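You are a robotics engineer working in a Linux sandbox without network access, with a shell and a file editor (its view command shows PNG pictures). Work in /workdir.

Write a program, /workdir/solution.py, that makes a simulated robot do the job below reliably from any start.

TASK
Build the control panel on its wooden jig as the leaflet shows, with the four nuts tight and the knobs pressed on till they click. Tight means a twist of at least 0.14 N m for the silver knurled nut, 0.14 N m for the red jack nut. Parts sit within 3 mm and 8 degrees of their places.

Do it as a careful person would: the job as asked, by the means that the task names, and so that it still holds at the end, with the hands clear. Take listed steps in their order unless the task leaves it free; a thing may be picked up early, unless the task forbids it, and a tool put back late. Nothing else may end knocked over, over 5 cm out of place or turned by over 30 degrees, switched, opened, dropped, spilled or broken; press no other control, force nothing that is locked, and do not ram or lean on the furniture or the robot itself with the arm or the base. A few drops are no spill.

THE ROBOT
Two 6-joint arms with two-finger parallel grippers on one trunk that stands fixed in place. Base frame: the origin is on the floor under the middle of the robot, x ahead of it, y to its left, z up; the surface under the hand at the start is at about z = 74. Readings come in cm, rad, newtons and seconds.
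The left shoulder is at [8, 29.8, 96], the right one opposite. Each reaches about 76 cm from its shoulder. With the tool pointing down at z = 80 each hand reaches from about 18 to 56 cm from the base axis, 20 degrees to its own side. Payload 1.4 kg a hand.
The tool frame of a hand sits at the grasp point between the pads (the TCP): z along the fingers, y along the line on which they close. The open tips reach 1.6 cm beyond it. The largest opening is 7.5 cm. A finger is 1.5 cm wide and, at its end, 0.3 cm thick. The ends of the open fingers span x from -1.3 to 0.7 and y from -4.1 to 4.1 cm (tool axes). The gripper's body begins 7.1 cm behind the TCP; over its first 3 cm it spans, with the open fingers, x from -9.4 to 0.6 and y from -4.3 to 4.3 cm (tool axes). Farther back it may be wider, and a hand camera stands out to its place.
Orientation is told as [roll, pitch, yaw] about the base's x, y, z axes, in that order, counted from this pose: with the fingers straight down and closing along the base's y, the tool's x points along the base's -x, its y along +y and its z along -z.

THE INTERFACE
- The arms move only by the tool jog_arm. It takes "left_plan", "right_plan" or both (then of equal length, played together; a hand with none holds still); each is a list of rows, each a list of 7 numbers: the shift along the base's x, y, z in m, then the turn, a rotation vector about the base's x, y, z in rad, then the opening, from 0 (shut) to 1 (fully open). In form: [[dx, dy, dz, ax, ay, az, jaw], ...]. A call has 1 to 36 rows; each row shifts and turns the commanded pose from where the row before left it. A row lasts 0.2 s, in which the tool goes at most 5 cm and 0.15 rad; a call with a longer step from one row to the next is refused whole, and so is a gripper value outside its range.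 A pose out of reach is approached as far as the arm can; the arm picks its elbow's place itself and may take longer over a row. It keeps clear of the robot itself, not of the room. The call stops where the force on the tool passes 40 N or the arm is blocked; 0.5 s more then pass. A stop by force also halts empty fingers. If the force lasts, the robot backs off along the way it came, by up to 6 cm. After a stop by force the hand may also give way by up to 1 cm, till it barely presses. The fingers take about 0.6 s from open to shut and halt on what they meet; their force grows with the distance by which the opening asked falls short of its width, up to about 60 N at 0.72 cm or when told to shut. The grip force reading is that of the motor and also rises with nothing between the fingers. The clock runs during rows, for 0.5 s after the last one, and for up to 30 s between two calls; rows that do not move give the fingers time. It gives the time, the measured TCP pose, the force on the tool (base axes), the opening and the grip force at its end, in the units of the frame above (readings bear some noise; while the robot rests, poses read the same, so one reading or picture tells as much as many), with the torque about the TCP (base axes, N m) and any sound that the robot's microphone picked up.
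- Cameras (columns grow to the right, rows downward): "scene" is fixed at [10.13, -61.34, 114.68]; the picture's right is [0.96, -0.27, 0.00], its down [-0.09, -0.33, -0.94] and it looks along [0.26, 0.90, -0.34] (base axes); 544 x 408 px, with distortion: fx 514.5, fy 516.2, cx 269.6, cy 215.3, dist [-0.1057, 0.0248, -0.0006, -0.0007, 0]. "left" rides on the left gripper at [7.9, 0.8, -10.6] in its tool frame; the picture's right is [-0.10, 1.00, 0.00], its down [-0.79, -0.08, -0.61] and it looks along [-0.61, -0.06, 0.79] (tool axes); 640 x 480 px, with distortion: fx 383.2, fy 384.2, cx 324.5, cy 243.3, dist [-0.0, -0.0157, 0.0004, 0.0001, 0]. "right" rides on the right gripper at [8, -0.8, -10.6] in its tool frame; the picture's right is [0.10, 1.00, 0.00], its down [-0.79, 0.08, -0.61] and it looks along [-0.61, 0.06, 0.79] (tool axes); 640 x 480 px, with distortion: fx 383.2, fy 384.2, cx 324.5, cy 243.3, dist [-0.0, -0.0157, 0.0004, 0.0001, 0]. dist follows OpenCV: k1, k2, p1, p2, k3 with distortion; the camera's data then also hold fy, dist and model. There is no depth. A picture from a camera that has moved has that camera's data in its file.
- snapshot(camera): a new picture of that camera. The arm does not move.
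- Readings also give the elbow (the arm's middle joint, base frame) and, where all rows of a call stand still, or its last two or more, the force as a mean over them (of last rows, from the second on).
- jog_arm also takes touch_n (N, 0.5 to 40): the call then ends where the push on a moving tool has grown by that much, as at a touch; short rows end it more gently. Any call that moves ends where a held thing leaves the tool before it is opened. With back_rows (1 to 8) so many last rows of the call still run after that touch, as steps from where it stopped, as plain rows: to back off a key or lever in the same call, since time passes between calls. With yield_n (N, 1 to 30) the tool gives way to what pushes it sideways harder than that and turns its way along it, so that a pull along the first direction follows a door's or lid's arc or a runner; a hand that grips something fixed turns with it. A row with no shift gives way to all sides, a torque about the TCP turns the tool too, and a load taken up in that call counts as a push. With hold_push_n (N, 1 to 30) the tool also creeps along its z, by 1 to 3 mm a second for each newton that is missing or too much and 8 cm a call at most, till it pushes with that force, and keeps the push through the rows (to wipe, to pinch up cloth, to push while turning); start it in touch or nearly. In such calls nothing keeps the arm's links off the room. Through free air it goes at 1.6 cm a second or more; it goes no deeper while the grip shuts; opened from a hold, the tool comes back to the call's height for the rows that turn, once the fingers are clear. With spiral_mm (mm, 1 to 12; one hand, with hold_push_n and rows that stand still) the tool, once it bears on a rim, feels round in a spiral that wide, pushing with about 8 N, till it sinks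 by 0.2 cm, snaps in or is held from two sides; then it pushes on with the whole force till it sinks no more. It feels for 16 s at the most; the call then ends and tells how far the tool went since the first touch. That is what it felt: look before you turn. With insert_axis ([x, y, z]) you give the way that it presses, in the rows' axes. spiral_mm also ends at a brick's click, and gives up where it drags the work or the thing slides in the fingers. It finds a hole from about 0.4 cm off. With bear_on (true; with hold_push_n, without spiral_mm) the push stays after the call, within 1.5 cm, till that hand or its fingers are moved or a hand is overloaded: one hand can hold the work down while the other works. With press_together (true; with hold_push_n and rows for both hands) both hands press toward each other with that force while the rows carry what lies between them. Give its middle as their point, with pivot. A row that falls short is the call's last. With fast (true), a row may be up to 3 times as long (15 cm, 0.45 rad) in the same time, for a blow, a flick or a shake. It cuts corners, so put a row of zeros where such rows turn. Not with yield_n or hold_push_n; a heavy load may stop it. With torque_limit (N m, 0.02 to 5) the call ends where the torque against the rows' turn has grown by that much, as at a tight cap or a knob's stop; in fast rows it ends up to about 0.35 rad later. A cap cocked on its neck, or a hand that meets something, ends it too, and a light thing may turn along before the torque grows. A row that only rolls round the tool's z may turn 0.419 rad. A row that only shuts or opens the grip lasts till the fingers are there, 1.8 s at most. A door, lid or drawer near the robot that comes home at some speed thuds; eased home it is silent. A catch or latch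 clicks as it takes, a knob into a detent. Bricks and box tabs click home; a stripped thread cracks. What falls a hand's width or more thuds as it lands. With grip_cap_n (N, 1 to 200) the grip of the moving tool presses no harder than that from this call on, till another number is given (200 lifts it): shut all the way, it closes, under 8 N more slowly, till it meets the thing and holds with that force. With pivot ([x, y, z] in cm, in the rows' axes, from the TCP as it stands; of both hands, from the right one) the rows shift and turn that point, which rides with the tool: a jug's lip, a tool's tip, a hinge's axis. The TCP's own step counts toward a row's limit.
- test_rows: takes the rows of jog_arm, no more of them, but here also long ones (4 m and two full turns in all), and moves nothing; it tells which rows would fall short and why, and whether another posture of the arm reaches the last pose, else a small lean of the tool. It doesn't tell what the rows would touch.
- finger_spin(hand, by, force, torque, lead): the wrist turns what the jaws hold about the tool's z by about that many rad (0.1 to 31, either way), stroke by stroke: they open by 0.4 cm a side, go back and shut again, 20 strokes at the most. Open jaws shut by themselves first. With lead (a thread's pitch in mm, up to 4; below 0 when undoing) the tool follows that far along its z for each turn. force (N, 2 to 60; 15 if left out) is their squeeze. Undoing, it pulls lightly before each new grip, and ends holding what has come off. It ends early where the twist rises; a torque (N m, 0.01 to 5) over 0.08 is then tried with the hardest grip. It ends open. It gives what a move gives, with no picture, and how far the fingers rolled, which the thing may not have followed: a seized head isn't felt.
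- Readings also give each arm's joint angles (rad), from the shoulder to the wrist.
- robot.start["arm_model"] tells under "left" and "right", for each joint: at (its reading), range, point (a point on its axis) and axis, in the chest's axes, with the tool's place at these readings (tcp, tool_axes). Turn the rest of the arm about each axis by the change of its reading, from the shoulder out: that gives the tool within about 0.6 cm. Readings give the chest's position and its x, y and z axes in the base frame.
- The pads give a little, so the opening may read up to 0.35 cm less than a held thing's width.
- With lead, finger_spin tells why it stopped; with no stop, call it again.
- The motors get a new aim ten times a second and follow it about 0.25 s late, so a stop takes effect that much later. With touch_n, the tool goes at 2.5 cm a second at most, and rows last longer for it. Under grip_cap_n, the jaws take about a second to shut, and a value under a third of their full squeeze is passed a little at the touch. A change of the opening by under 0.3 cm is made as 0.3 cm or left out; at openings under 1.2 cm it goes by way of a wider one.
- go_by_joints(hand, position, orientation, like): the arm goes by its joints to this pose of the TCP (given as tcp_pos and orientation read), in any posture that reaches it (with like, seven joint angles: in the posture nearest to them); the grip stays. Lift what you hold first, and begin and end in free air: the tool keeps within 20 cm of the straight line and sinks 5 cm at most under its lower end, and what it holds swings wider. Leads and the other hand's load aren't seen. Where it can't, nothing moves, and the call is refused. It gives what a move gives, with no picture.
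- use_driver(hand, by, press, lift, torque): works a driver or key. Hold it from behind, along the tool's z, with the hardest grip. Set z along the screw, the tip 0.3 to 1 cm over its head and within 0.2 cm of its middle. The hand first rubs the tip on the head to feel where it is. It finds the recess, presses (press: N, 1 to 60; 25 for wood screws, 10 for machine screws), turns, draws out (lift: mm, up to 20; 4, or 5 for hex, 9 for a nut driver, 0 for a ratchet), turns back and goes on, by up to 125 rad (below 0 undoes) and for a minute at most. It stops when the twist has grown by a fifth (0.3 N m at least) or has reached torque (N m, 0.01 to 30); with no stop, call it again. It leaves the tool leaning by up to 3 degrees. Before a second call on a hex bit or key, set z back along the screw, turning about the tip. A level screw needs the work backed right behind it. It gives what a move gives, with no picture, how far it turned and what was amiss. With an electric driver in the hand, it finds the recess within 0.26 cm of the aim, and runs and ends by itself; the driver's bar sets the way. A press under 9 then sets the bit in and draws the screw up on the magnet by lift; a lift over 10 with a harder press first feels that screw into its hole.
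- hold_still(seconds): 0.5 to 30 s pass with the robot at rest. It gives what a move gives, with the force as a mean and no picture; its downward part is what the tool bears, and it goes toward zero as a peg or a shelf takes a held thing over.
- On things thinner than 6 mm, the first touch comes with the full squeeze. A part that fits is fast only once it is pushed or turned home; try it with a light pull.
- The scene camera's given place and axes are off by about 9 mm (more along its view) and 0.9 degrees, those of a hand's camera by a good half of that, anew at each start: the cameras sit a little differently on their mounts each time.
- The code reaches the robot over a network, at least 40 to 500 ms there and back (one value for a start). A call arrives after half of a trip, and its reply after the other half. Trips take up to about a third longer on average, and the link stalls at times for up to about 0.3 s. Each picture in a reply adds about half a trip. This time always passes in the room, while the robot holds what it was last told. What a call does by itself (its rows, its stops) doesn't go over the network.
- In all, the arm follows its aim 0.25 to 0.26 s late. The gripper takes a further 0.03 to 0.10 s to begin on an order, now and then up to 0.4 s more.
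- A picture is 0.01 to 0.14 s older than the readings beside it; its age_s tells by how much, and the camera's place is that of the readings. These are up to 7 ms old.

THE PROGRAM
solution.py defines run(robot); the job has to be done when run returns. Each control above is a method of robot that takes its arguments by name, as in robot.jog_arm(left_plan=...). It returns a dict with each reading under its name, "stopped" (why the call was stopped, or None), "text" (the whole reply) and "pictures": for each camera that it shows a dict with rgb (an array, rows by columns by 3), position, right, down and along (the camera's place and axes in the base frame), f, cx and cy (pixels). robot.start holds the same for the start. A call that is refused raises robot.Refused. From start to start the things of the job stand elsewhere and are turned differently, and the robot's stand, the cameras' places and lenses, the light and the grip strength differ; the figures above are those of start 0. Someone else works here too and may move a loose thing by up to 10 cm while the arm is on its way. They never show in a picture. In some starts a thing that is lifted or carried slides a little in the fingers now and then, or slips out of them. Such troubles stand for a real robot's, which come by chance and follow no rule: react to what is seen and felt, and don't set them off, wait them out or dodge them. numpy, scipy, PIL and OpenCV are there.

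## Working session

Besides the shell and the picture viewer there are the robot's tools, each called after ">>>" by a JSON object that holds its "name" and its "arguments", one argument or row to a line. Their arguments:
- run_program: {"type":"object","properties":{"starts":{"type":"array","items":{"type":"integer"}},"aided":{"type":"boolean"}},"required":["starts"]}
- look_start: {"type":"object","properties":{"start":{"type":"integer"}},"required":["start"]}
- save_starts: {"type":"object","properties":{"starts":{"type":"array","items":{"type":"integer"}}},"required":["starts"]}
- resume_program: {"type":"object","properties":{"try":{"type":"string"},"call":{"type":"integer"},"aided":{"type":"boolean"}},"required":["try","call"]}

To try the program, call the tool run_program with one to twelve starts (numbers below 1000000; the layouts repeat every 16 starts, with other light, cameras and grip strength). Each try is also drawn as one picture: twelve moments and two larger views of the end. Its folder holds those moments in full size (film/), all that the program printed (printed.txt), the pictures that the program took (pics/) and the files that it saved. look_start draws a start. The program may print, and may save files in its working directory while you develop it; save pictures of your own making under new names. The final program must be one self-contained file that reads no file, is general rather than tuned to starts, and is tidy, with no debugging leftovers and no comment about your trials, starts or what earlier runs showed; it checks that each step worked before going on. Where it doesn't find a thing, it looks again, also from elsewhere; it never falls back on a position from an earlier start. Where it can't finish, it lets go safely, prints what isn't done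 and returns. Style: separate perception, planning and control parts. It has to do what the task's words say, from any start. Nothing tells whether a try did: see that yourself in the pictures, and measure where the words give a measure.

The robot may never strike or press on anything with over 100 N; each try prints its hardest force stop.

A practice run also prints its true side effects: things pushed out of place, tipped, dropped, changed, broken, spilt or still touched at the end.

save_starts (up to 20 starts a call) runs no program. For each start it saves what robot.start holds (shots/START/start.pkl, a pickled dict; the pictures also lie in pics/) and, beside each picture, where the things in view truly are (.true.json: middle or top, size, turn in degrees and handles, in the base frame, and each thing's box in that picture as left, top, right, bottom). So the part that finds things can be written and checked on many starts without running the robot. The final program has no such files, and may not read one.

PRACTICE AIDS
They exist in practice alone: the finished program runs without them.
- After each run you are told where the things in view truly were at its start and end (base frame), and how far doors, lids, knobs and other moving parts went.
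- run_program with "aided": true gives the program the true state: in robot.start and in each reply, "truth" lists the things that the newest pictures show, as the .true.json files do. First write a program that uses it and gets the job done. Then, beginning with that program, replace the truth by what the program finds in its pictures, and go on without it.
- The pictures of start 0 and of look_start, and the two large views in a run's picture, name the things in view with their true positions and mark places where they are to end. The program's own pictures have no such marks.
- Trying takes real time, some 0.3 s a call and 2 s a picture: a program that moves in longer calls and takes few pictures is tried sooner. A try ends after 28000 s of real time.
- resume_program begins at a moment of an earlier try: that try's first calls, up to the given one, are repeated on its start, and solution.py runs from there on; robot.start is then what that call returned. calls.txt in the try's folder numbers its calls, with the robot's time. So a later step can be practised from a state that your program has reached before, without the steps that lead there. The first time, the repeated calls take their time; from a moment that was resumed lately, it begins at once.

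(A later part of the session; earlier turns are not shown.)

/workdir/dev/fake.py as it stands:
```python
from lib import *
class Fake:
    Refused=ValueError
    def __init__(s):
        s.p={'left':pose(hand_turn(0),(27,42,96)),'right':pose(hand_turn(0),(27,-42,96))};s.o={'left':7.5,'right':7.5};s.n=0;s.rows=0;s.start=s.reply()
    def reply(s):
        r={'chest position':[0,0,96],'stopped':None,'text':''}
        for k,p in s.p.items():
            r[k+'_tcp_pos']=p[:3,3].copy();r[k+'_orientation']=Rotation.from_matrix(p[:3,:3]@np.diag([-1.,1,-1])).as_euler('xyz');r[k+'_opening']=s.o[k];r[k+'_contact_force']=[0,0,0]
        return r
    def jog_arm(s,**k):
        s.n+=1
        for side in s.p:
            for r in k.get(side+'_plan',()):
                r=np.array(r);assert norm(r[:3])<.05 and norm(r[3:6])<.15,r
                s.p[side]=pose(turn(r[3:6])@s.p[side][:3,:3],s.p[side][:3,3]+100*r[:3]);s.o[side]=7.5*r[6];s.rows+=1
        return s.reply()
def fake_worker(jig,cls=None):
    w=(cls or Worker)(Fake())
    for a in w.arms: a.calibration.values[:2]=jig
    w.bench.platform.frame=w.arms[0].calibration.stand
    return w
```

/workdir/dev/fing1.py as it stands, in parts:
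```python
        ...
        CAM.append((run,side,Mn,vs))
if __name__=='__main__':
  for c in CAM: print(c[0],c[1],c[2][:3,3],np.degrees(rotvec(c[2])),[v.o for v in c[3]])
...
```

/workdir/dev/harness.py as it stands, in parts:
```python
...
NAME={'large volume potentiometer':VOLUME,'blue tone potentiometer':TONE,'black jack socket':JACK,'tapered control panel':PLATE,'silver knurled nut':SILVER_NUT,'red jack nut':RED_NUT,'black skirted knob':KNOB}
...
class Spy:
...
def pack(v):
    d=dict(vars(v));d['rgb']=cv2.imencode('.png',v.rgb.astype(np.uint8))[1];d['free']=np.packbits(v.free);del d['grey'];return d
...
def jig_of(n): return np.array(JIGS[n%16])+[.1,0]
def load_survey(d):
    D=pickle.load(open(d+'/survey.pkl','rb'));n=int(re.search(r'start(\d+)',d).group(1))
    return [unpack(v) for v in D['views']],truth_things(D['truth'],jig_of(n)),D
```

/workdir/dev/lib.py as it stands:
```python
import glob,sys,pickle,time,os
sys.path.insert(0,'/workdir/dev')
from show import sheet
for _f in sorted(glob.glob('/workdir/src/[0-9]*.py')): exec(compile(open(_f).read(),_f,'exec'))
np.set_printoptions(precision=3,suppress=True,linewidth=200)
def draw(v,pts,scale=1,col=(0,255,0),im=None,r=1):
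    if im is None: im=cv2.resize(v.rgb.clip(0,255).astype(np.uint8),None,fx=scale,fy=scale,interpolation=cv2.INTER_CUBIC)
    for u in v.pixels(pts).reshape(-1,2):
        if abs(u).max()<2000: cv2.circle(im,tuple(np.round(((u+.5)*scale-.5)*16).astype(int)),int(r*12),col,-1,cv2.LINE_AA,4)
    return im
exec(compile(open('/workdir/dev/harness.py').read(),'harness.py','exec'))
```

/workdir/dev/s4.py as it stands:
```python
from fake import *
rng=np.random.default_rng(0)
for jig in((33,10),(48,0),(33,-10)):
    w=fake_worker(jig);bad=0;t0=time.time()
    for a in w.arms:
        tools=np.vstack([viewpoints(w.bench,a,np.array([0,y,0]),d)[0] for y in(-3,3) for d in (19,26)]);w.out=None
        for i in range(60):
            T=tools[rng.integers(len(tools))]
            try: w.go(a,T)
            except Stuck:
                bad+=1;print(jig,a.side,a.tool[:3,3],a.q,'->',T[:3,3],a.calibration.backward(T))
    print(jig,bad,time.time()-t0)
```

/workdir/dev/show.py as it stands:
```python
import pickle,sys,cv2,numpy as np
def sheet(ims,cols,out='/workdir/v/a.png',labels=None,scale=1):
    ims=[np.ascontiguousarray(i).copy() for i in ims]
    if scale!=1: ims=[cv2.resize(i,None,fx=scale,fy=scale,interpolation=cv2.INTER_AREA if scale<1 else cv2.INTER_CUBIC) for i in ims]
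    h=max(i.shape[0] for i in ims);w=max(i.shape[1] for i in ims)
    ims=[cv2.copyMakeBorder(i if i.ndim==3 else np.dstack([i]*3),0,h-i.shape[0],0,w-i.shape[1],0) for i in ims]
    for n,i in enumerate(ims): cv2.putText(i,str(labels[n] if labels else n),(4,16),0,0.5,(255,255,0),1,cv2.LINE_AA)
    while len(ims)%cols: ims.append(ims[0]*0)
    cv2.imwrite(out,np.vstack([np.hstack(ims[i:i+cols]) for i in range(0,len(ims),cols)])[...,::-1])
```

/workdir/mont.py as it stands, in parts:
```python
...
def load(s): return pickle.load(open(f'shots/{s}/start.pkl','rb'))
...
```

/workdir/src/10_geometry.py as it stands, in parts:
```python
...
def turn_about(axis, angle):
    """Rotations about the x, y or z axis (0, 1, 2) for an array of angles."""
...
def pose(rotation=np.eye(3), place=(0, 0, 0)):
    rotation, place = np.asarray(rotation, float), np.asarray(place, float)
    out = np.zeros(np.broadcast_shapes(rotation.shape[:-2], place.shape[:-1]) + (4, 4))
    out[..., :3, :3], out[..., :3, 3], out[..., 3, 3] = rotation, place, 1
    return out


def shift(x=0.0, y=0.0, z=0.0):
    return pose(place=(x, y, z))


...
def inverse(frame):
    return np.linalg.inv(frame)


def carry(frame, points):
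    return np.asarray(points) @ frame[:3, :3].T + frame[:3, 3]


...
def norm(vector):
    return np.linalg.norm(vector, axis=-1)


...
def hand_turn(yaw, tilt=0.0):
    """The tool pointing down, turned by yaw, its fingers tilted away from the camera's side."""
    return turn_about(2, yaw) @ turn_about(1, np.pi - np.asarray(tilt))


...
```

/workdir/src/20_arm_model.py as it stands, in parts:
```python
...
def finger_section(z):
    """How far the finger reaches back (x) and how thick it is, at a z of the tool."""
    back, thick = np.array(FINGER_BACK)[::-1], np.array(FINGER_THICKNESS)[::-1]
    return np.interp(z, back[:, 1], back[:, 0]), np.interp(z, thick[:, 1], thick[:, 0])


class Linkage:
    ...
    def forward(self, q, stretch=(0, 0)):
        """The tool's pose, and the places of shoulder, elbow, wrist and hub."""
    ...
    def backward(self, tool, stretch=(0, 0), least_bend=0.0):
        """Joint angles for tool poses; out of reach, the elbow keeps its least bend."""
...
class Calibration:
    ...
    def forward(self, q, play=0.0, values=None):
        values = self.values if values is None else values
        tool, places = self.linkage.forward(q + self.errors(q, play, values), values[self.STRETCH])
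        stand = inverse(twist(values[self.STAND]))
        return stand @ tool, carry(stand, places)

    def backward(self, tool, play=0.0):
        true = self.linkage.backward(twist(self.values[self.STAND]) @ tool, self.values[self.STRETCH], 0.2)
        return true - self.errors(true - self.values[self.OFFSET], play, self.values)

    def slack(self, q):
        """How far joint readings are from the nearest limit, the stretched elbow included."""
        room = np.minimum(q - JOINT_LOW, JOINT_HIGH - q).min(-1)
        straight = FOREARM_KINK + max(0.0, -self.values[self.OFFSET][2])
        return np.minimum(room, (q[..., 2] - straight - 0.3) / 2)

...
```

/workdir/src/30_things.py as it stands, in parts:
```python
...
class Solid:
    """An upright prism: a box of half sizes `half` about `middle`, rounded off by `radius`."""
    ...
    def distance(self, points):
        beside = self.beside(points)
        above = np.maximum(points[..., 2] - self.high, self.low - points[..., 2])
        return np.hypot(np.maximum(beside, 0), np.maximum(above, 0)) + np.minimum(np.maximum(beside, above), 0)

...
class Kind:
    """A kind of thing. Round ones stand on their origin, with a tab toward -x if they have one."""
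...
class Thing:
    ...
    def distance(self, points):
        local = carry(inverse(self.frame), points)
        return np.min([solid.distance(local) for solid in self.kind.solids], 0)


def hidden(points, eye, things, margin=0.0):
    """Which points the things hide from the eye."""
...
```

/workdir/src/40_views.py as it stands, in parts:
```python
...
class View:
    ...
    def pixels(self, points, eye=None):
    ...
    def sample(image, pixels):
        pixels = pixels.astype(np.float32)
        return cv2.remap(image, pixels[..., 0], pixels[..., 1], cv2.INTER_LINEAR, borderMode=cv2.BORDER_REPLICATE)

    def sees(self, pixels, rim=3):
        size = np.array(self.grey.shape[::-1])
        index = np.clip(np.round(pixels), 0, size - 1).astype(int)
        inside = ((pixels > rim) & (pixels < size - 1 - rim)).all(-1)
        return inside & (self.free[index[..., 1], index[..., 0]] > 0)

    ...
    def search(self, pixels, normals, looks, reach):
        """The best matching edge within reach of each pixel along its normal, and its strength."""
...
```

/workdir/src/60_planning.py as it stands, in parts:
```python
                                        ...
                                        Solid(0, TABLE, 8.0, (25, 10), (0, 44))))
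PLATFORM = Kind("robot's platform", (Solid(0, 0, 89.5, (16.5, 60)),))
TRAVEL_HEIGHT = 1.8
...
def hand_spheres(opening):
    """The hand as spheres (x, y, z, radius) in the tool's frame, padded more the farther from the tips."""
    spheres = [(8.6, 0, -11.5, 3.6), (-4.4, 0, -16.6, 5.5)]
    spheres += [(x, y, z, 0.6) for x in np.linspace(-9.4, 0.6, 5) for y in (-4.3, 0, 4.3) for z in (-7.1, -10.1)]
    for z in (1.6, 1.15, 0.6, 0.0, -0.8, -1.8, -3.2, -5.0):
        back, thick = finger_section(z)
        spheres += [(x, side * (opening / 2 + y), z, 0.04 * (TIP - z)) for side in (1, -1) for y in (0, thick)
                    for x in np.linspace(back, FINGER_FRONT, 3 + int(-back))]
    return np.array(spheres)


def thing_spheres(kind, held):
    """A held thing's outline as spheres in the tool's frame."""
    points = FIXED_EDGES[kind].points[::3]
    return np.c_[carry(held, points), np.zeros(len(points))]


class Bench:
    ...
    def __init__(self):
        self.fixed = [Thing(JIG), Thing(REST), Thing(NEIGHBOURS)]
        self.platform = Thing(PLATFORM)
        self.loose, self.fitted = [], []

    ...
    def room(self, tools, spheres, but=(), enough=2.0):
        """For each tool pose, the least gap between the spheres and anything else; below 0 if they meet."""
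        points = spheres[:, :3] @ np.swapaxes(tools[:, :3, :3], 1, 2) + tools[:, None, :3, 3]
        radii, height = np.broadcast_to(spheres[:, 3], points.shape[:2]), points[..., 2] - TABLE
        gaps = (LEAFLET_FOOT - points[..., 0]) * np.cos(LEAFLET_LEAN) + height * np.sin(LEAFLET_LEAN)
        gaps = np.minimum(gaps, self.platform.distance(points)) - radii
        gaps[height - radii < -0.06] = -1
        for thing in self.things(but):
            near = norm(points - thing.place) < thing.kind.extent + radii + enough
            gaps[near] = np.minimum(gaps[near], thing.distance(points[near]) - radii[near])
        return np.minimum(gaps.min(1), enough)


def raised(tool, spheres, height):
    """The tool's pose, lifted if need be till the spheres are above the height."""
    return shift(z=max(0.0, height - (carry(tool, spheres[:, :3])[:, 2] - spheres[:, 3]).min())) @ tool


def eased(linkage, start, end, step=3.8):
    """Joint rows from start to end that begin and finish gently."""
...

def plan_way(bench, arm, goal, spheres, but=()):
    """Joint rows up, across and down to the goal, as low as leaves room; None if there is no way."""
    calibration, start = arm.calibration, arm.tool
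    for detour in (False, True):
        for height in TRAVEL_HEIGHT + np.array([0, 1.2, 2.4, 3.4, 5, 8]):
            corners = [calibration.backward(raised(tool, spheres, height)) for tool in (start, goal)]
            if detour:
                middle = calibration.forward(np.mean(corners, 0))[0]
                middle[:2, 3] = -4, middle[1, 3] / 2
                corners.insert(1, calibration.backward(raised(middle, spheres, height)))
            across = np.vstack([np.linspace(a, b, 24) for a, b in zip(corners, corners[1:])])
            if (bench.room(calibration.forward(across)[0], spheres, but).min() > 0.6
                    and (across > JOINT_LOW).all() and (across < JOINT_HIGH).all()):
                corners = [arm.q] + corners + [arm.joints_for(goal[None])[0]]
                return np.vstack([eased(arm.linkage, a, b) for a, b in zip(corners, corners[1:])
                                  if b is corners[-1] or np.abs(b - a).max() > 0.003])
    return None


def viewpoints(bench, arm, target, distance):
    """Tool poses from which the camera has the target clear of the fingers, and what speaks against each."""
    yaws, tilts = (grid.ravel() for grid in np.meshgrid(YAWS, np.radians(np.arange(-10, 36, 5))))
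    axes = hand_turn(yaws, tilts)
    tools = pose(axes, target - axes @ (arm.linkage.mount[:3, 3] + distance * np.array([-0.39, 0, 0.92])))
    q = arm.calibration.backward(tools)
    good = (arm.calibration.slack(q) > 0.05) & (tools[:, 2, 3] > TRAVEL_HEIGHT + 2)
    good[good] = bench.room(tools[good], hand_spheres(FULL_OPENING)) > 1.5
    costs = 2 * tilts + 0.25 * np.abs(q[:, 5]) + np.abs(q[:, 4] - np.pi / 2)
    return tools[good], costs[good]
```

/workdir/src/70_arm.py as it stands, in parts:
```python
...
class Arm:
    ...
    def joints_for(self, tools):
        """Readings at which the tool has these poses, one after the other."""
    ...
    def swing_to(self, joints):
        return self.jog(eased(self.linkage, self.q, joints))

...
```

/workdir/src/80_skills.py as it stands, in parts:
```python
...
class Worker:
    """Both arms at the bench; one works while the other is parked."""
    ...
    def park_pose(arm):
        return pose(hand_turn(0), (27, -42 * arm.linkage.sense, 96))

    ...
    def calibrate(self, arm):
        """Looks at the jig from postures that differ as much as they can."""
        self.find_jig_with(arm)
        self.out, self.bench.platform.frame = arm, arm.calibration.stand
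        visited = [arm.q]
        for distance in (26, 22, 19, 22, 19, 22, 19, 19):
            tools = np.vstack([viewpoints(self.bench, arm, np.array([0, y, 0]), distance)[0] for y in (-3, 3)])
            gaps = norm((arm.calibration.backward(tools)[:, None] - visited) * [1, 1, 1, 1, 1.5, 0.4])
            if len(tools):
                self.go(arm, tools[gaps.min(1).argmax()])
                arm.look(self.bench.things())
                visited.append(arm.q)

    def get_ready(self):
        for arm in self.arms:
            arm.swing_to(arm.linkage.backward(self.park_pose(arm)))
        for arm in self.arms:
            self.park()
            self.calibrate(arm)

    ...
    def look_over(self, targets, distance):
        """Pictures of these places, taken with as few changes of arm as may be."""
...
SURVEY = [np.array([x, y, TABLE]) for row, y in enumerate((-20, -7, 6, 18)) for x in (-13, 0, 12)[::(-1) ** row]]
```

View /workdir/v/a.png

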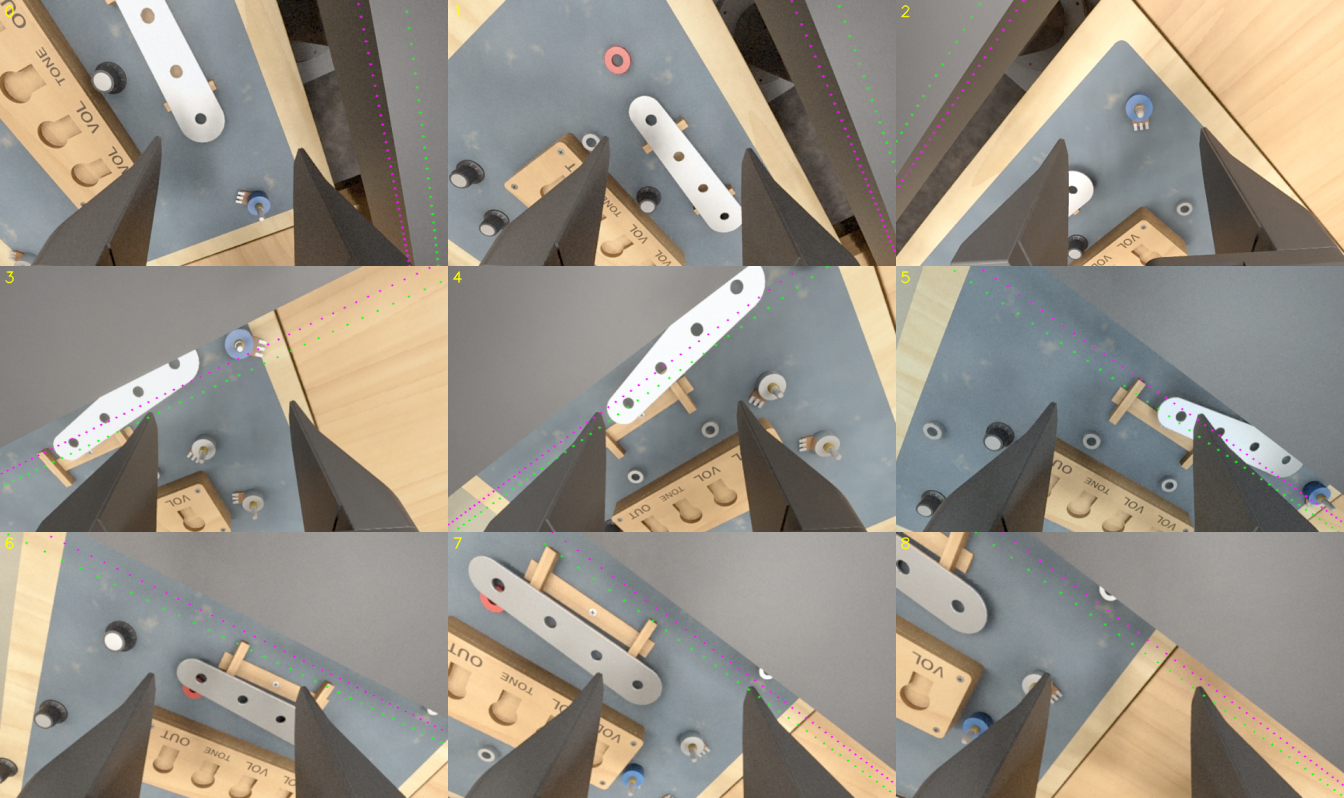

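```bash
cd /workdir/dev; cat > s5.py <<'E'
from lib import *
VS=[]
for d in ('014_start4','013_start15','014_start11','014_start7','014_start8','014_start3','014_start5'):
    V,T,D=load_survey('/workdir/runs/'+d)
    if d=='014_start11': print([(t['name'],t['centre']) for t in D['truth'] if 'nut' in t['name']]);print([t['name'] for t in D['truth'] if t['name'] not in NAME][:30]);print([t for t in D['truth'] if 'leaflet' in t['name']])
    for v in V:
        v.eye=pose(np.eye(3),np.r_[jig_of(int(d[9:])),76.5])@v.eye;VS.append(v)
xs=np.arange(13,18,.1);zs=np.arange(76,92,.2);S=np.zeros((len(xs),len(zs)));N=S.copy()
for v in VS:
    g=cv2.GaussianBlur(np.log(v.rgb.sum(2)+30),(0,0),2.5);gm=np.hypot(cv2.Sobel(g,-1,1,0),cv2.Sobel(g,-1,0,1))
    P=np.stack(np.meshgrid(xs,zs,np.linspace(-45,45,90),indexing='ij'),-1)[...,[0,2,1]].reshape(-1,90,3)
    px=v.pixels(P);ok=v.sees(px)&(carry(inverse(v.eye),P)[...,2]>3)
    s=(np.minimum(v.sample(gm,px),.4)*ok).sum(1);S+=s.reshape(S.shape);N+=ok.sum(1).reshape(S.shape)
S/=N+50
for k in range(5):
    i,j=np.unravel_index(S.argmax(),S.shape);print(xs[i].round(2),zs[j].round(2),S[i,j]);S[max(0,i-6):i+7,max(0,j-8):j+9]=0
E
python s5.py; cat > ../solution.py <<'E'
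import sys; sys.path.insert(0,'/workdir/dev')
from lib import *
def run(robot):
    robot=Spy(robot);w=Worker(robot)
    for a in w.arms: a.swing_to(a.linkage.backward(w.park_pose(a)))
    a=w.arms[0];out=open('out.txt','w')
    for y,yaw,side,tilt,o in((5,-90,0,0,3.5),(5,-90,0,0,7.5),(5,-90,10,0,3.5),(5,-90,20,0,3.5),(5,-90,30,0,3.5),(5,-130,0,0,3.5),(5,-180,0,25,3.5),(5,0,0,-30,3.5),(22,-90,0,0,3.5),(22,-150,0,20,3.5)):
        R=turn_about(1,np.radians(side))@hand_turn(np.radians(yaw),np.radians(tilt))
        P=[a.told,pose(R,(30,y,96)),pose(R,(30,y,76))]+[pose(R,(x,y,76)) for x in np.arange(24,9.9,-.5)]
        P=np.array(P);sw=Rotation.from_matrix(P[1:,:3,:3]@np.swapaxes(P[:-1,:3,:3],1,2)).as_rotvec()
        rows=np.c_[np.diff(P[:,:3,3],axis=0)/100,sw,np.full(len(sw),o/7.5)]
        r=robot.r.test_rows(left_plan=rows.tolist());print((y,yaw,side,tilt,o),r['text'][:420],file=out)
E
```

```text
[('silver knurled nut', [42.2, -22.6, 74.4]), ('silver knurled nut', [41.5, -12.4, 74.4]), ('red jack nut', [25.5, -16.9, 74.4]), ('silver knurled nut', [17.1, 5.5, 74.4])]
['steel pole piece', 'steel pole piece', 'steel pole piece', 'steel pole piece', 'steel pole piece', 'bent mahogany rib', 'notched spine', 'leaflet', 'steel pole piece', 'short spreader', 'wide neck block', 'steel pole piece', 'steel pole piece']
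[{'name': 'leaflet', 'centre': [60.7, -10.4, 87.3], 'size': [42.0, 19.3, 26.5], 'yaw': -86.0, 'tilt': 0, 'foot_top_z': [74.0, 100.5]}]
16.3 85.6 0.23696983775994884
16.7 80.2 0.20108107847706894
17.8 76.8 0.17307679228604625
17.1 77.8 0.16359815680133072
17.9 78.6 0.14787548624101232
```

>>> {"name": "run_program", "arguments": {
  "starts": [15],
  "aided": true
}}

```text
start 15: the program ran to its end; ended at 7 s after 12 calls; force stops 0; side effects: none; picture: runs/015_start15/film.png
truly, at the start (base frame, cm): large volume potentiometer middle [26.6, 16.2, 75.8], turned 27.0 degrees; large volume potentiometer middle [34.8, 18.0, 75.8], turned -22.0 degrees; blue tone potentiometer middle [18.9, 24.6, 75.8], turned 140.0 degrees; black jack socket middle [45.4, 13.2, 75.0], turned 140.0 degrees; tapered control panel middle [18.9, 11.7, 74.9], turned -80.0 degrees; silver knurled nut middle [35.0, -13.1, 74.4], turned -174.0 degrees; silver knurled nut middle [27.3, 0.0, 74.4], turned 28.0 degrees; silver knurled nut middle [27.1, 9.8, 74.4], turned 132.0 degrees; red jack nut middle [39.9, 9.7, 74.4], turned 133.0 degrees; black skirted knob middle [44.0, -10.5, 74.9], turned -76.0 degrees; black skirted knob middle [41.7, -3.7, 74.9], turned 47.0 degrees; black skirted knob middle [32.1, -7.7, 74.9], turned -84.0 degrees; steel pole piece middle [31.0, -23.0, 75.8], turned -90.0 degrees; steel pole piece middle [35.0, -23.0, 75.8], turned -90.0 degrees; steel pole piece middle [27.0, -23.0, 75.8], turned -90.0 degrees; steel pole piece middle [39.0, -23.0, 75.8], turned -90.0 degrees
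truly, at the end (base frame, cm): large volume potentiometer middle [26.6, 16.2, 75.8], turned 27.0 degrees; large volume potentiometer middle [34.8, 18.0, 75.8], turned -22.0 degrees; blue tone potentiometer middle [18.9, 24.6, 75.8], turned 140.0 degrees; black jack socket middle [45.4, 13.2, 75.0], turned 140.0 degrees; tapered control panel middle [18.9, 11.7, 74.9], turned -80.0 degrees; silver knurled nut middle [35.0, -13.1, 74.4], turned -174.0 degrees; silver knurled nut middle [27.3, 0.0, 74.4], turned 28.0 degrees; silver knurled nut middle [27.1, 9.8, 74.4], turned 132.0 degrees; red jack nut middle [39.9, 9.7, 74.4], turned 133.0 degrees; black skirted knob middle [44.0, -10.5, 74.9], turned -76.0 degrees; black skirted knob middle [41.7, -3.7, 74.9], turned 47.0 degrees; black skirted knob middle [32.1, -7.7, 74.9], turned -84.0 degrees; green pickup base middle [21.3, -40.5, 76.2], turned -90.0 degrees; short spreader middle [36.0, 50.8, 76.4], turned 0.0 degrees; steel pole piece middle [27.0, -27.0, 75.8], turned -90.0 degrees; steel pole piece middle [31.0, -27.0, 75.8], turned -90.0 degrees
```

```bash
cd /workdir; cat runs/015*/out.txt
```

```text
(5, -90, 0, 0, 3.5) left hand would fall short: row 7, 8, 9, 10, 11, 12, 13, 14, 15, 16, 17, 18, 19, 20, 21, 22, 23, 24, 25, 26, 27, 28, 29, 30, 31 (row 7: the arm would meet the robot's body; short by 0.7 cm and 0.0 rad; no clear posture reaches the last pose from here)
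(5, -90, 0, 0, 7.5) left hand would fall short: row 7, 8, 9, 10, 11, 12, 13, 14, 15, 16, 17, 18, 19, 20, 21, 22, 23, 24, 25, 26, 27, 28, 29, 30, 31 (row 7: the arm would meet the robot's body; short by 0.7 cm and 0.0 rad; no clear posture reaches the last pose from here)
(5, -90, 10, 0, 3.5) left hand would fall short: row 9, 10, 11, 12, 13, 14, 15, 16, 17, 18, 19, 20, 21, 22, 23, 24, 25, 26, 27, 28, 29, 30, 31 (row 9: the arm would meet the robot's body; short by 0.6 cm and 0.0 rad; no clear posture reaches the last pose from here)
(5, -90, 20, 0, 3.5) left hand would fall short: row 1, 11, 12, 13, 14, 15, 16, 17, 18, 19, 20, 21, 22, 23, 24, 25, 26, 27, 28, 29, 30, 31 (row 1: joint 4 at its end (1 is at the shoulder); short by 4.6 cm and 0.192 rad; no clear posture reaches the last pose from here)
(5, -90, 30, 0, 3.5) left hand would fall short: row 1, 2, 13, 14, 15, 16, 17, 18, 19, 20, 21, 22, 23, 24, 25, 26, 27, 28, 29, 30, 31 (row 1: joint 4 at its end (1 is at the shoulder); short by 10.8 cm and 0.489 rad; no clear posture reaches the last pose from here)
(5, -130, 0, 0, 3.5) left hand would fall short: row 3, 4, 5, 6, 7, 8, 9, 10, 11, 12, 13, 14, 15, 16, 17, 18, 19, 20, 21, 22, 23, 24, 25, 26, 27, 28, 29, 30, 31 (row 3: the arm would meet the robot's body; short by 3.0 cm and 0.0 rad; no clear posture reaches the last pose from here)
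(5, -180, 0, 25, 3.5) left hand would fall short: row 1, 2, 3, 4, 5, 6, 7, 8, 9, 10, 11, 12, 13, 14, 15, 16, 17, 18, 19, 20, 21, 22, 23, 24, 25, 26, 27, 28, 29, 30, 31 (row 1: joint 4, 6 at its end (1 is at the shoulder); short by 16.5 cm and 1.396 rad; no clear posture reaches the last pose from here)
(5, 0, 0, -30, 3.5) left hand would fall short: row 1, 2, 22, 23, 24, 25, 26, 27, 28, 29, 30, 31 (row 1: joint 4 at its end (1 is at the shoulder); short by 11.6 cm and 0.157 rad; no clear posture reaches the last pose from here)
(22, -90, 0, 0, 3.5) left hand would fall short: row 7, 8, 9, 10, 11, 12, 13, 14, 15, 16, 17, 18, 19, 20, 21, 22, 23, 24, 25, 26, 27, 28, 29, 30, 31 (row 7: the arm would meet the robot's body; short by 0.7 cm and 0.0 rad; no clear posture reaches the last pose from here)
(22, -150, 0, 20, 3.5) left hand would fall short: row 1, 2, 3, 4, 5, 6, 7, 8, 9, 10, 11, 12, 13, 14, 15, 16, 17, 18, 19, 20, 21, 22, 23, 24, 25, 26, 27, 28, 29, 30, 31 (row 1: joint 6 at its end (1 is at the shoulder); short by 2.9 cm and 0.401 rad; no clear posture reaches the last pose from here)
```

```bash
cd /workdir; cat > solution.py <<'E'
import sys; sys.path.insert(0,'/workdir/dev')
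from lib import *
def run(robot):
    robot=Spy(robot);w=Worker(robot)
    for a in w.arms: a.swing_to(a.linkage.backward(w.park_pose(a)))
    a=w.arms[0];a.swing_to(a.linkage.backward(pose(hand_turn(-.8),(36,5,86))));out=[]
    for z,y in((75.6,5),(80,5),(86,5),(75.6,20)):
      for yaw in range(-135,61,15):
        for tilt in((-35,-25,-15,-5,5,15,25) if y==5 and z<85 else (-20,0,20)):
            R=hand_turn(np.radians(yaw),np.radians(tilt));xs=np.arange(35,13.9,-.6)
            P=np.array([a.told]+[pose(R,(x,y,z)) for x in xs]);q=a.linkage.backward(P[1:]);ok=((q>JOINT_LOW)&(q<JOINT_HIGH)).all(1)
            if ok.sum()<5: continue
            sw=Rotation.from_matrix(P[1:,:3,:3]@np.swapaxes(P[:-1,:3,:3],1,2)).as_rotvec()
            rows=np.c_[np.diff(P[:,:3,3],axis=0)/100,sw,np.full(len(sw),.5)]
            out.append((z,y,yaw,tilt,xs,ok,robot.r.test_rows(left_plan=rows.tolist())['text']))
    pickle.dump(out,open('guard.pkl','wb'))
E
```

```text
(no output)
```

>>> {"name": "run_program", "arguments": {
  "starts": [15],
  "aided": true
}}

```text
start 15: the program ran to its end; ended at 24 s after 283 calls; force stops 0; side effects: none; picture: runs/016_start15/film.png
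truly, at the start (base frame, cm): large volume potentiometer middle [26.6, 16.2, 75.8], turned 27.0 degrees; large volume potentiometer middle [34.8, 18.0, 75.8], turned -22.0 degrees; blue tone potentiometer middle [18.9, 24.6, 75.8], turned 140.0 degrees; black jack socket middle [45.4, 13.2, 75.0], turned 140.0 degrees; tapered control panel middle [18.9, 11.7, 74.9], turned -80.0 degrees; silver knurled nut middle [35.0, -13.1, 74.4], turned -174.0 degrees; silver knurled nut middle [27.3, 0.0, 74.4], turned 28.0 degrees; silver knurled nut middle [27.1, 9.8, 74.4], turned 132.0 degrees; red jack nut middle [39.9, 9.7, 74.4], turned 133.0 degrees; black skirted knob middle [44.0, -10.5, 74.9], turned -76.0 degrees; black skirted knob middle [41.7, -3.7, 74.9], turned 47.0 degrees; black skirted knob middle [32.1, -7.7, 74.9], turned -84.0 degrees; steel pole piece middle [31.0, -23.0, 75.8], turned -90.0 degrees; steel pole piece middle [35.0, -23.0, 75.8], turned -90.0 degrees; steel pole piece middle [27.0, -23.0, 75.8], turned -90.0 degrees; steel pole piece middle [39.0, -23.0, 75.8], turned -90.0 degrees
truly, at the end (base frame, cm): large volume potentiometer middle [26.6, 16.2, 75.8], turned 27.0 degrees; large volume potentiometer middle [34.8, 18.0, 75.8], turned -22.0 degrees; blue tone potentiometer middle [18.9, 24.6, 75.8], turned 140.0 degrees; black jack socket middle [45.4, 13.2, 75.0], turned 140.0 degrees; tapered control panel middle [18.9, 11.7, 74.9], turned -80.0 degrees; silver knurled nut middle [35.0, -13.1, 74.4], turned -174.0 degrees; silver knurled nut middle [27.3, 0.0, 74.4], turned 28.0 degrees; silver knurled nut middle [27.1, 9.8, 74.4], turned 132.0 degrees; red jack nut middle [39.9, 9.7, 74.4], turned 133.0 degrees; black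 skirted knob middle [44.0, -10.5, 74.9], turned -76.0 degrees; black skirted knob middle [41.7, -3.7, 74.9], turned 47.0 degrees; black skirted knob middle [32.1, -7.7, 74.9], turned -84.0 degrees; green pickup base middle [21.3, -40.5, 76.2], turned -90.0 degrees; steel pole piece middle [27.0, -27.0, 75.8], turned -90.0 degrees; steel pole piece middle [31.0, -27.0, 75.8], turned -90.0 degrees; grey bar magnet middle [27.5, -56.5, 74.4], turned -90.0 degrees
```

```bash
cd /workdir/dev; cat > g1.py <<'E'
from lib import *
G=pickle.load(open(glob.glob('/workdir/runs/016*/guard.pkl')[0],'rb'));R={}
for z,y,yaw,tilt,xs,ok,t in G:
    m=re.search(r"row (\d+): the arm would meet the robot's body; short by ([\d.]+) cm",t)
    if m: R[z,y,yaw,tilt]=xs[int(m[1])-1]+float(m[2])
    else:
        m=re.search(r"short: row ([\d, ]+)\(",t);rows=[int(k)-1 for k in m[1].replace(',',' ').split()] if m else []
        bad=[r for r in rows if ok[r]];R[z,y,yaw,tilt]=-(xs[bad[0]]+.6) if bad else np.nan
if __name__=='__main__':
  for z,y in sorted({k[:2] for k in R}):
    print(z,y,list(range(-135,61,15)))
    for tilt in sorted({k[3] for k in R if k[:2]==(z,y)}): print(f'{tilt:4d}',' '.join(f'{R.get((z,y,yaw,tilt),np.nan):5.1f}' for yaw in range(-135,61,15)))
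E
python g1.py
```

```text
75.6 5 [-135, -120, -105, -90, -75, -60, -45, -30, -15, 0, 15, 30, 45, 60]
 -35  28.4  25.7  24.0  22.8 -21.8 -20.6 -19.4 -17.6 -15.8 -14.6  16.0  17.5  19.1  20.5
 -25  27.2  25.8  24.5  22.8  22.0  21.0  19.7  18.3  16.8  15.3  16.8  18.2  19.6  20.8
 -15  28.4  27.2  25.2  22.8  22.3  21.5  20.3  18.9  17.5  16.0  17.5  18.9  20.2  21.3
  -5  27.8  26.8  25.0  22.8  22.5  21.9  21.0  19.7  18.2  16.7  18.1  19.5  20.8  21.7
   5  27.0  26.1  24.7  22.8  22.8  22.5  23.7  25.3  26.3  26.7  26.3  25.8  24.7  23.0
  15  26.1  25.5  24.5  22.8  23.1  23.0  25.6  27.7  29.0  29.5  29.3  28.5  26.9  24.6
  25  25.1  24.9  24.1  22.8  23.3  23.6  26.7  28.9  30.3  30.9  30.7  29.7  28.0   nan
75.6 20 [-135, -120, -105, -90, -75, -60, -45, -30, -15, 0, 15, 30, 45, 60]
 -20  27.6  26.6  24.9  22.8  22.2  21.3  20.0  18.6  17.1  15.6  17.1  18.6  19.9  21.1
   0  27.4  26.4  24.9  22.8  22.7  22.2  21.3  20.1  19.8  19.5  18.6  20.0  21.1  22.0
  20 -25.4  25.2  24.2  22.8  23.2  23.3  26.1  28.3  29.8  30.2  30.1  29.1  27.4  25.0
80 5 [-135, -120, -105, -90, -75, -60, -45, -30, -15, 0, 15, 30, 45, 60]
 -35  29.0  27.6  25.5 -23.0 -21.8 -20.6 -20.0 -19.4 -18.8 -17.6  18.5  19.4  20.1  20.5
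 -25  28.8  27.5  25.4  22.8  22.0  21.0 -20.0 -19.4  18.4  17.4  18.4  19.3  19.9  20.8
 -15  28.4  27.2  25.2  22.8  22.3  21.5  20.3  19.2  18.3  17.2  18.2  19.2  20.2  21.3
  -5  27.7  26.8  25.0  22.8  22.5  21.9  21.0  19.7  18.2  17.2  18.1  19.5  20.8  21.7
   5  26.7  25.9  24.5  22.8  22.8  22.4  21.6  20.6  19.2  17.6  19.0  20.4  21.5  22.2
  15  24.3  24.1  23.4  22.8  23.1  22.9  22.4  21.5  20.2  18.7  20.1  21.3  22.2  22.8
  25  22.9  23.0  22.8  22.8  23.3  23.4  25.5  27.5  28.7  29.1  28.7  27.7  26.0   nan
86 5 [-135, -120, -105, -90, -75, -60, -45, -30, -15, 0, 15, 30, 45, 60]
 -20  21.7  21.6  21.4  20.8  20.7  20.5 -20.0 -19.4  18.6  17.6  18.6  19.4  20.1  20.5
   0  20.7  21.0  21.0  20.7  20.7  20.4  19.9  19.1  18.1  17.1  18.1  19.1  19.9  20.4
  20  20.4  20.8  20.8  20.8  20.7  20.4  19.9  19.1  18.1  17.0  18.1  19.0  19.9   nan
```

```bash
cd /workdir/dev; cat > g2.py <<'E'
from lib import *
from g1 import R
from scipy.optimize import minimize
K=[k for k,v in R.items() if v>0 and k[1]==5];obs=np.array([R[k] for k in K])
Rs=np.array([hand_turn(np.radians(k[2]),np.radians(k[3])) for k in K]);Z=np.array([k[0] for k in K])
def cloud(p):
    X0,Z0,Z1,cap,cx,cz,cr,bx,by,bz=p;S=[(cx,0,cz,cr)]
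    for z in np.arange(1.6,-7.2,-.4):
        b,t=finger_section(z);S+=[(x,s*(3.75+min(t,cap)),z,0) for s in(1,-1) for x in np.linspace(b,.6,8)]
    S+=[(x,y,z,0) for x in np.linspace(bx,.6,12) for y in(-by,0,by) for z in np.linspace(bz,-10.1,5)]
    return np.array(S)
def pred(p):
    S=cloud(p);P=np.einsum('kij,nj->kni',Rs,S[:,:3]);z=P[...,2]+Z[:,None];dz=np.maximum(np.maximum(p[1]-z,z-p[2]),0);r=S[:,3]
    lim=np.where(dz<=r,p[0]+np.sqrt(np.maximum(r*r-dz*dz,0))-P[...,0],0);return lim.max(1)
p=np.array([16.5,80,86,2.55,8.6,-11.5,3.3,-9.4,4.3,-7.1])
print(np.abs(pred(p)-obs).mean())
rng=np.random.default_rng(0);f=lambda p:np.minimum(np.abs(pred(p)-obs),2).mean();b=f(p)
for i in range(3000):
    t=p+rng.normal(size=10)*.3*(rng.random(10)<.25);c=f(t)
    if c<b:p,b=t,c
print(p,b);E=dict(zip(K,pred(p)-obs))
for z,y in sorted({k[:2] for k in E}):
    print(z)
    for tilt in sorted({k[3] for k in E if k[:2]==(z,y)}): print(f'{tilt:4d}',' '.join(f'{E.get((z,y,yaw,tilt),np.nan):5.1f}' for yaw in range(-135,61,15)))
E
python g2.py
```

```text
1.1497224932863366
[ 16.483  79.519  85.943   2.438   7.736 -12.394   2.051  -9.447   5.736  -4.138] 0.17256586179319947
75.6
 -35   0.1   1.4   0.9  -0.1   nan   nan   nan   nan   nan   nan   0.0   0.2   0.1   0.1
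 -25   2.4   2.1   0.8  -0.1   0.0   0.0   0.0   0.0   0.0  -0.0   0.0   0.1   0.1   0.2
 -15   0.4   0.1  -0.1  -0.1  -0.0  -0.0   0.0   0.1   0.0   0.0   0.0   0.1   0.1   0.2
  -5   0.0  -0.2  -0.3  -0.1  -0.0   0.0  -0.0   0.0   0.0   0.0   0.1   0.2   0.2   0.2
   5  -0.1  -0.1  -0.3  -0.1  -0.0  -0.1   0.6   0.4   0.2   0.1   0.2  -0.1  -0.4  -0.6
  15   0.1  -0.0  -0.4  -0.1  -0.0   0.9   0.5   0.1  -0.1  -0.3  -0.4  -0.7  -0.8  -0.7
  25   0.3  -0.0  -0.3  -0.1   0.0   1.1   0.5   0.2   0.1  -0.1  -0.3  -0.6  -0.8   nan
80
 -35   1.1   0.6   0.0   nan   nan   nan   nan   nan   nan   nan  -0.0  -0.0  -0.0   0.1
 -25   0.8   0.4  -0.1  -0.1   0.0   0.0   nan   nan   0.0  -0.0   0.0   0.0   0.1   0.2
 -15   0.2  -0.1  -0.2  -0.1  -0.0  -0.0   0.0  -0.0  -0.1  -0.0   0.0  -0.0   0.1   0.2
  -5  -0.2  -0.4  -0.4  -0.1  -0.0   0.0  -0.0   0.0   0.0  -0.1   0.1   0.2   0.2   0.2
   5   0.2   0.1  -0.1  -0.1  -0.0   0.0   0.1  -0.1  -0.0   0.0   0.2   0.1   0.2   0.2
  15   0.1   0.1   0.0  -0.1  -0.1   0.0  -0.0  -0.1  -0.1  -0.1   0.0   0.1   0.2   0.1
  25  -0.5  -0.2  -0.1  -0.1   0.0   0.2  -0.0  -0.1  -0.0  -0.0  -0.0  -0.3  -0.5   nan
86
 -20  -0.3   0.0   0.0   0.1   0.0   0.0   nan   nan  -0.0  -0.0  -0.0   0.1   0.0   0.0
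   0  -0.1  -0.1  -0.0   0.0   0.0   0.0  -0.0   0.0   0.1  -0.0   0.1   0.0  -0.0   0.0
  20   0.0   0.0   0.1  -0.0   0.1   0.1   0.0   0.0   0.0   0.0   0.0   0.1   0.0   nan
```

```bash
cd /workdir; python - <<'E'
p='/workdir/src/60_planning.py';s=open(p).read()
s=s.replace('''PLATFORM = Kind("robot's platform", (Solid(0, 0, 89.5, (16.5, 60)),))''','''SHELF = Kind("robot's shelf", (Solid(0, 79.5, 86.0, (16.5, 60)),))''')
s=s.replace("spheres = [(8.6, 0, -11.5, 3.6), (-4.4","spheres = [(8.6, 0, -11.6, 3.2), (-4.4")
s=s.replace('''def thing_spheres(''','''# The robot keeps this outline of the open hand, at the pose that it reads, clear of its shelf.
GUARDED = np.array([(x, y * side, z) for side in (1, -1) for low, high in (((4.0, TIP), (6.2, -5.2)), ((6.2, -5.2), (4.3, -11)))
                    for y, z in np.linspace(low, high, 8) for x in (FINGER_FRONT, finger_section(z)[0])]
                   + [(-9.5, y, z) for y in (-5.7, 5.7) for z in (-4.5, -7, -10)])


def guard_room(linkage, q):
    tools = linkage.forward(q)[0]
    return SHELF.solids[0].distance(GUARDED @ np.swapaxes(tools[:, :3, :3], 1, 2) + tools[:, None, :3, 3]).min(1)


def thing_spheres(''')
s=s.replace("self.platform = Thing(PLATFORM)","self.shelf = Thing(SHELF)").replace("self.platform.distance","self.shelf.distance")
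a=s.index("def plan_way(");b=s.index("def viewpoints(")
s=s[:a]+'''def free_room(bench, arm, q, spheres, but=()):
    """The room at each of these joint readings; below 0 also where the arm can't or won't go there."""
    room = np.minimum(guard_room(arm.linkage, q) + 0.3, bench.room(arm.calibration.forward(q)[0], spheres, but))
    return np.where(((q > JOINT_LOW) & (q < JOINT_HIGH)).all(1), room, -1)


def plan_way(bench, arm, goal, spheres, but=()):
    """Joint rows up, across and down to the goal, as low as leaves room; None if there is no way."""
    calibration, ends = arm.calibration, np.array([arm.q, arm.joints_for(goal[None])[0]])
    need = np.minimum(0.6, free_room(bench, arm, ends, spheres, but) - 0.1)
    for detour in (0, 1, 2):
        for height in TRAVEL_HEIGHT + np.array([0, 1.2, 2.4, 3.4, 5, 8]):
            tops = [raised(tool, spheres, height) for tool in (arm.tool, goal)]
            if detour:
                outward = [shift(x=np.clip(-4 - top[0, 3], -3 * detour, 3 * detour)) @ top for top in tops]
                tops = [tops[0], outward[0], outward[1], tops[1]]
            corners = np.clip(calibration.backward(np.array(tops)), JOINT_LOW + 0.01, JOINT_HIGH - 0.01)
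            across = np.vstack([np.linspace(a, b, 2 + int(25 * np.abs(b - a).max())) for a, b in zip(corners, corners[1:])])
            gone = np.abs(across[:, None] - ends).max(-1)
            if (free_room(bench, arm, across, spheres, but) > np.minimum(0.6, (need + gone).min(1))).all():
                corners = [ends[0], *corners, ends[1]]
                return np.vstack([eased(arm.linkage, a, b) for k, (a, b) in enumerate(zip(corners, corners[1:]))
                                  if k == len(corners) - 2 or np.abs(b - a).max() > 0.003])
    return None


'''+s[b:]
a=s.index("    q = arm.calibration.backward(tools)\n    good")
s=s[:a]+'''    q = arm.calibration.backward(tools)
    good = (arm.calibration.slack(q) > 0.05) & (tools[:, 2, 3] > TRAVEL_HEIGHT + 2)
    good[good] = free_room(bench, arm, q[good], hand_spheres(FULL_OPENING)) > 1.0
    costs = 2 * tilts + 0.25 * np.abs(q[:, 5]) + np.abs(q[:, 4] - np.pi / 2)
    around = target + np.array([(0, 0, 0), (-2, 0, 0), (-4, 0, 0), (-6, 0, 0)])
    for k in np.flatnonzero(good):
        costs[k] += 0.4 * hidden(around, (tools[k] @ arm.linkage.mount)[:3, 3], [bench.shelf]).sum()
    return tools[good], costs[good]


'''
open(p,'w').write(s)
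p='/workdir/src/80_skills.py';s=open(p).read()
s=s.replace("self.bench.platform.frame","self.bench.shelf.frame")
open(p,'w').write(s)
p='/workdir/dev/fake.py';s=open(p).read()
s=s.replace("bench.platform.frame","bench.shelf.frame")
open(p,'w').write(s)
E
cd dev; python s4.py | tail; cat > ../solution.py <<'E'
import sys; sys.path.insert(0,'/workdir/dev')
from lib import *
def run(robot):
    robot=Spy(robot);w=Worker(robot);t0=time.process_time();log=[];TR={}
    look=Arm.look
    def spy(a,c=()):
        b=a.tool;v=look(a,c);log.append(f"{a.side[0]}{int(v.on_jig)}:{norm((v.tool-b)[:3,3])*10:.0f}")
        for t in robot.truth or (): TR[(t['name'],tuple(t['centre']))]=t
        return v
    Arm.look=spy
    w.get_ready();log.append('|');TR.clear();V=w.look_over(SURVEY,25)
    pickle.dump(dict(views=[pack(v) for v in V],truth=list(TR.values()),stand=[a.calibration.stand for a in w.arms],cal=[(a.calibration.values,a.calibration.mean,a.calibration.information,a.calibration.sightings) for a in w.arms],chest=robot.start['chest position']),open('survey.pkl','wb'))
    print(' '.join(log),len(V),robot.n,round(time.process_time()-t0,1),w.arms[0].calibration.values[:2].round(1),w.arms[1].calibration.values[:2].round(1))
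E
```

```text
(33, 10) 0 1.7103228569030762
(48, 0) 0 1.399488925933838
(33, -10) 0 1.3941164016723633
```

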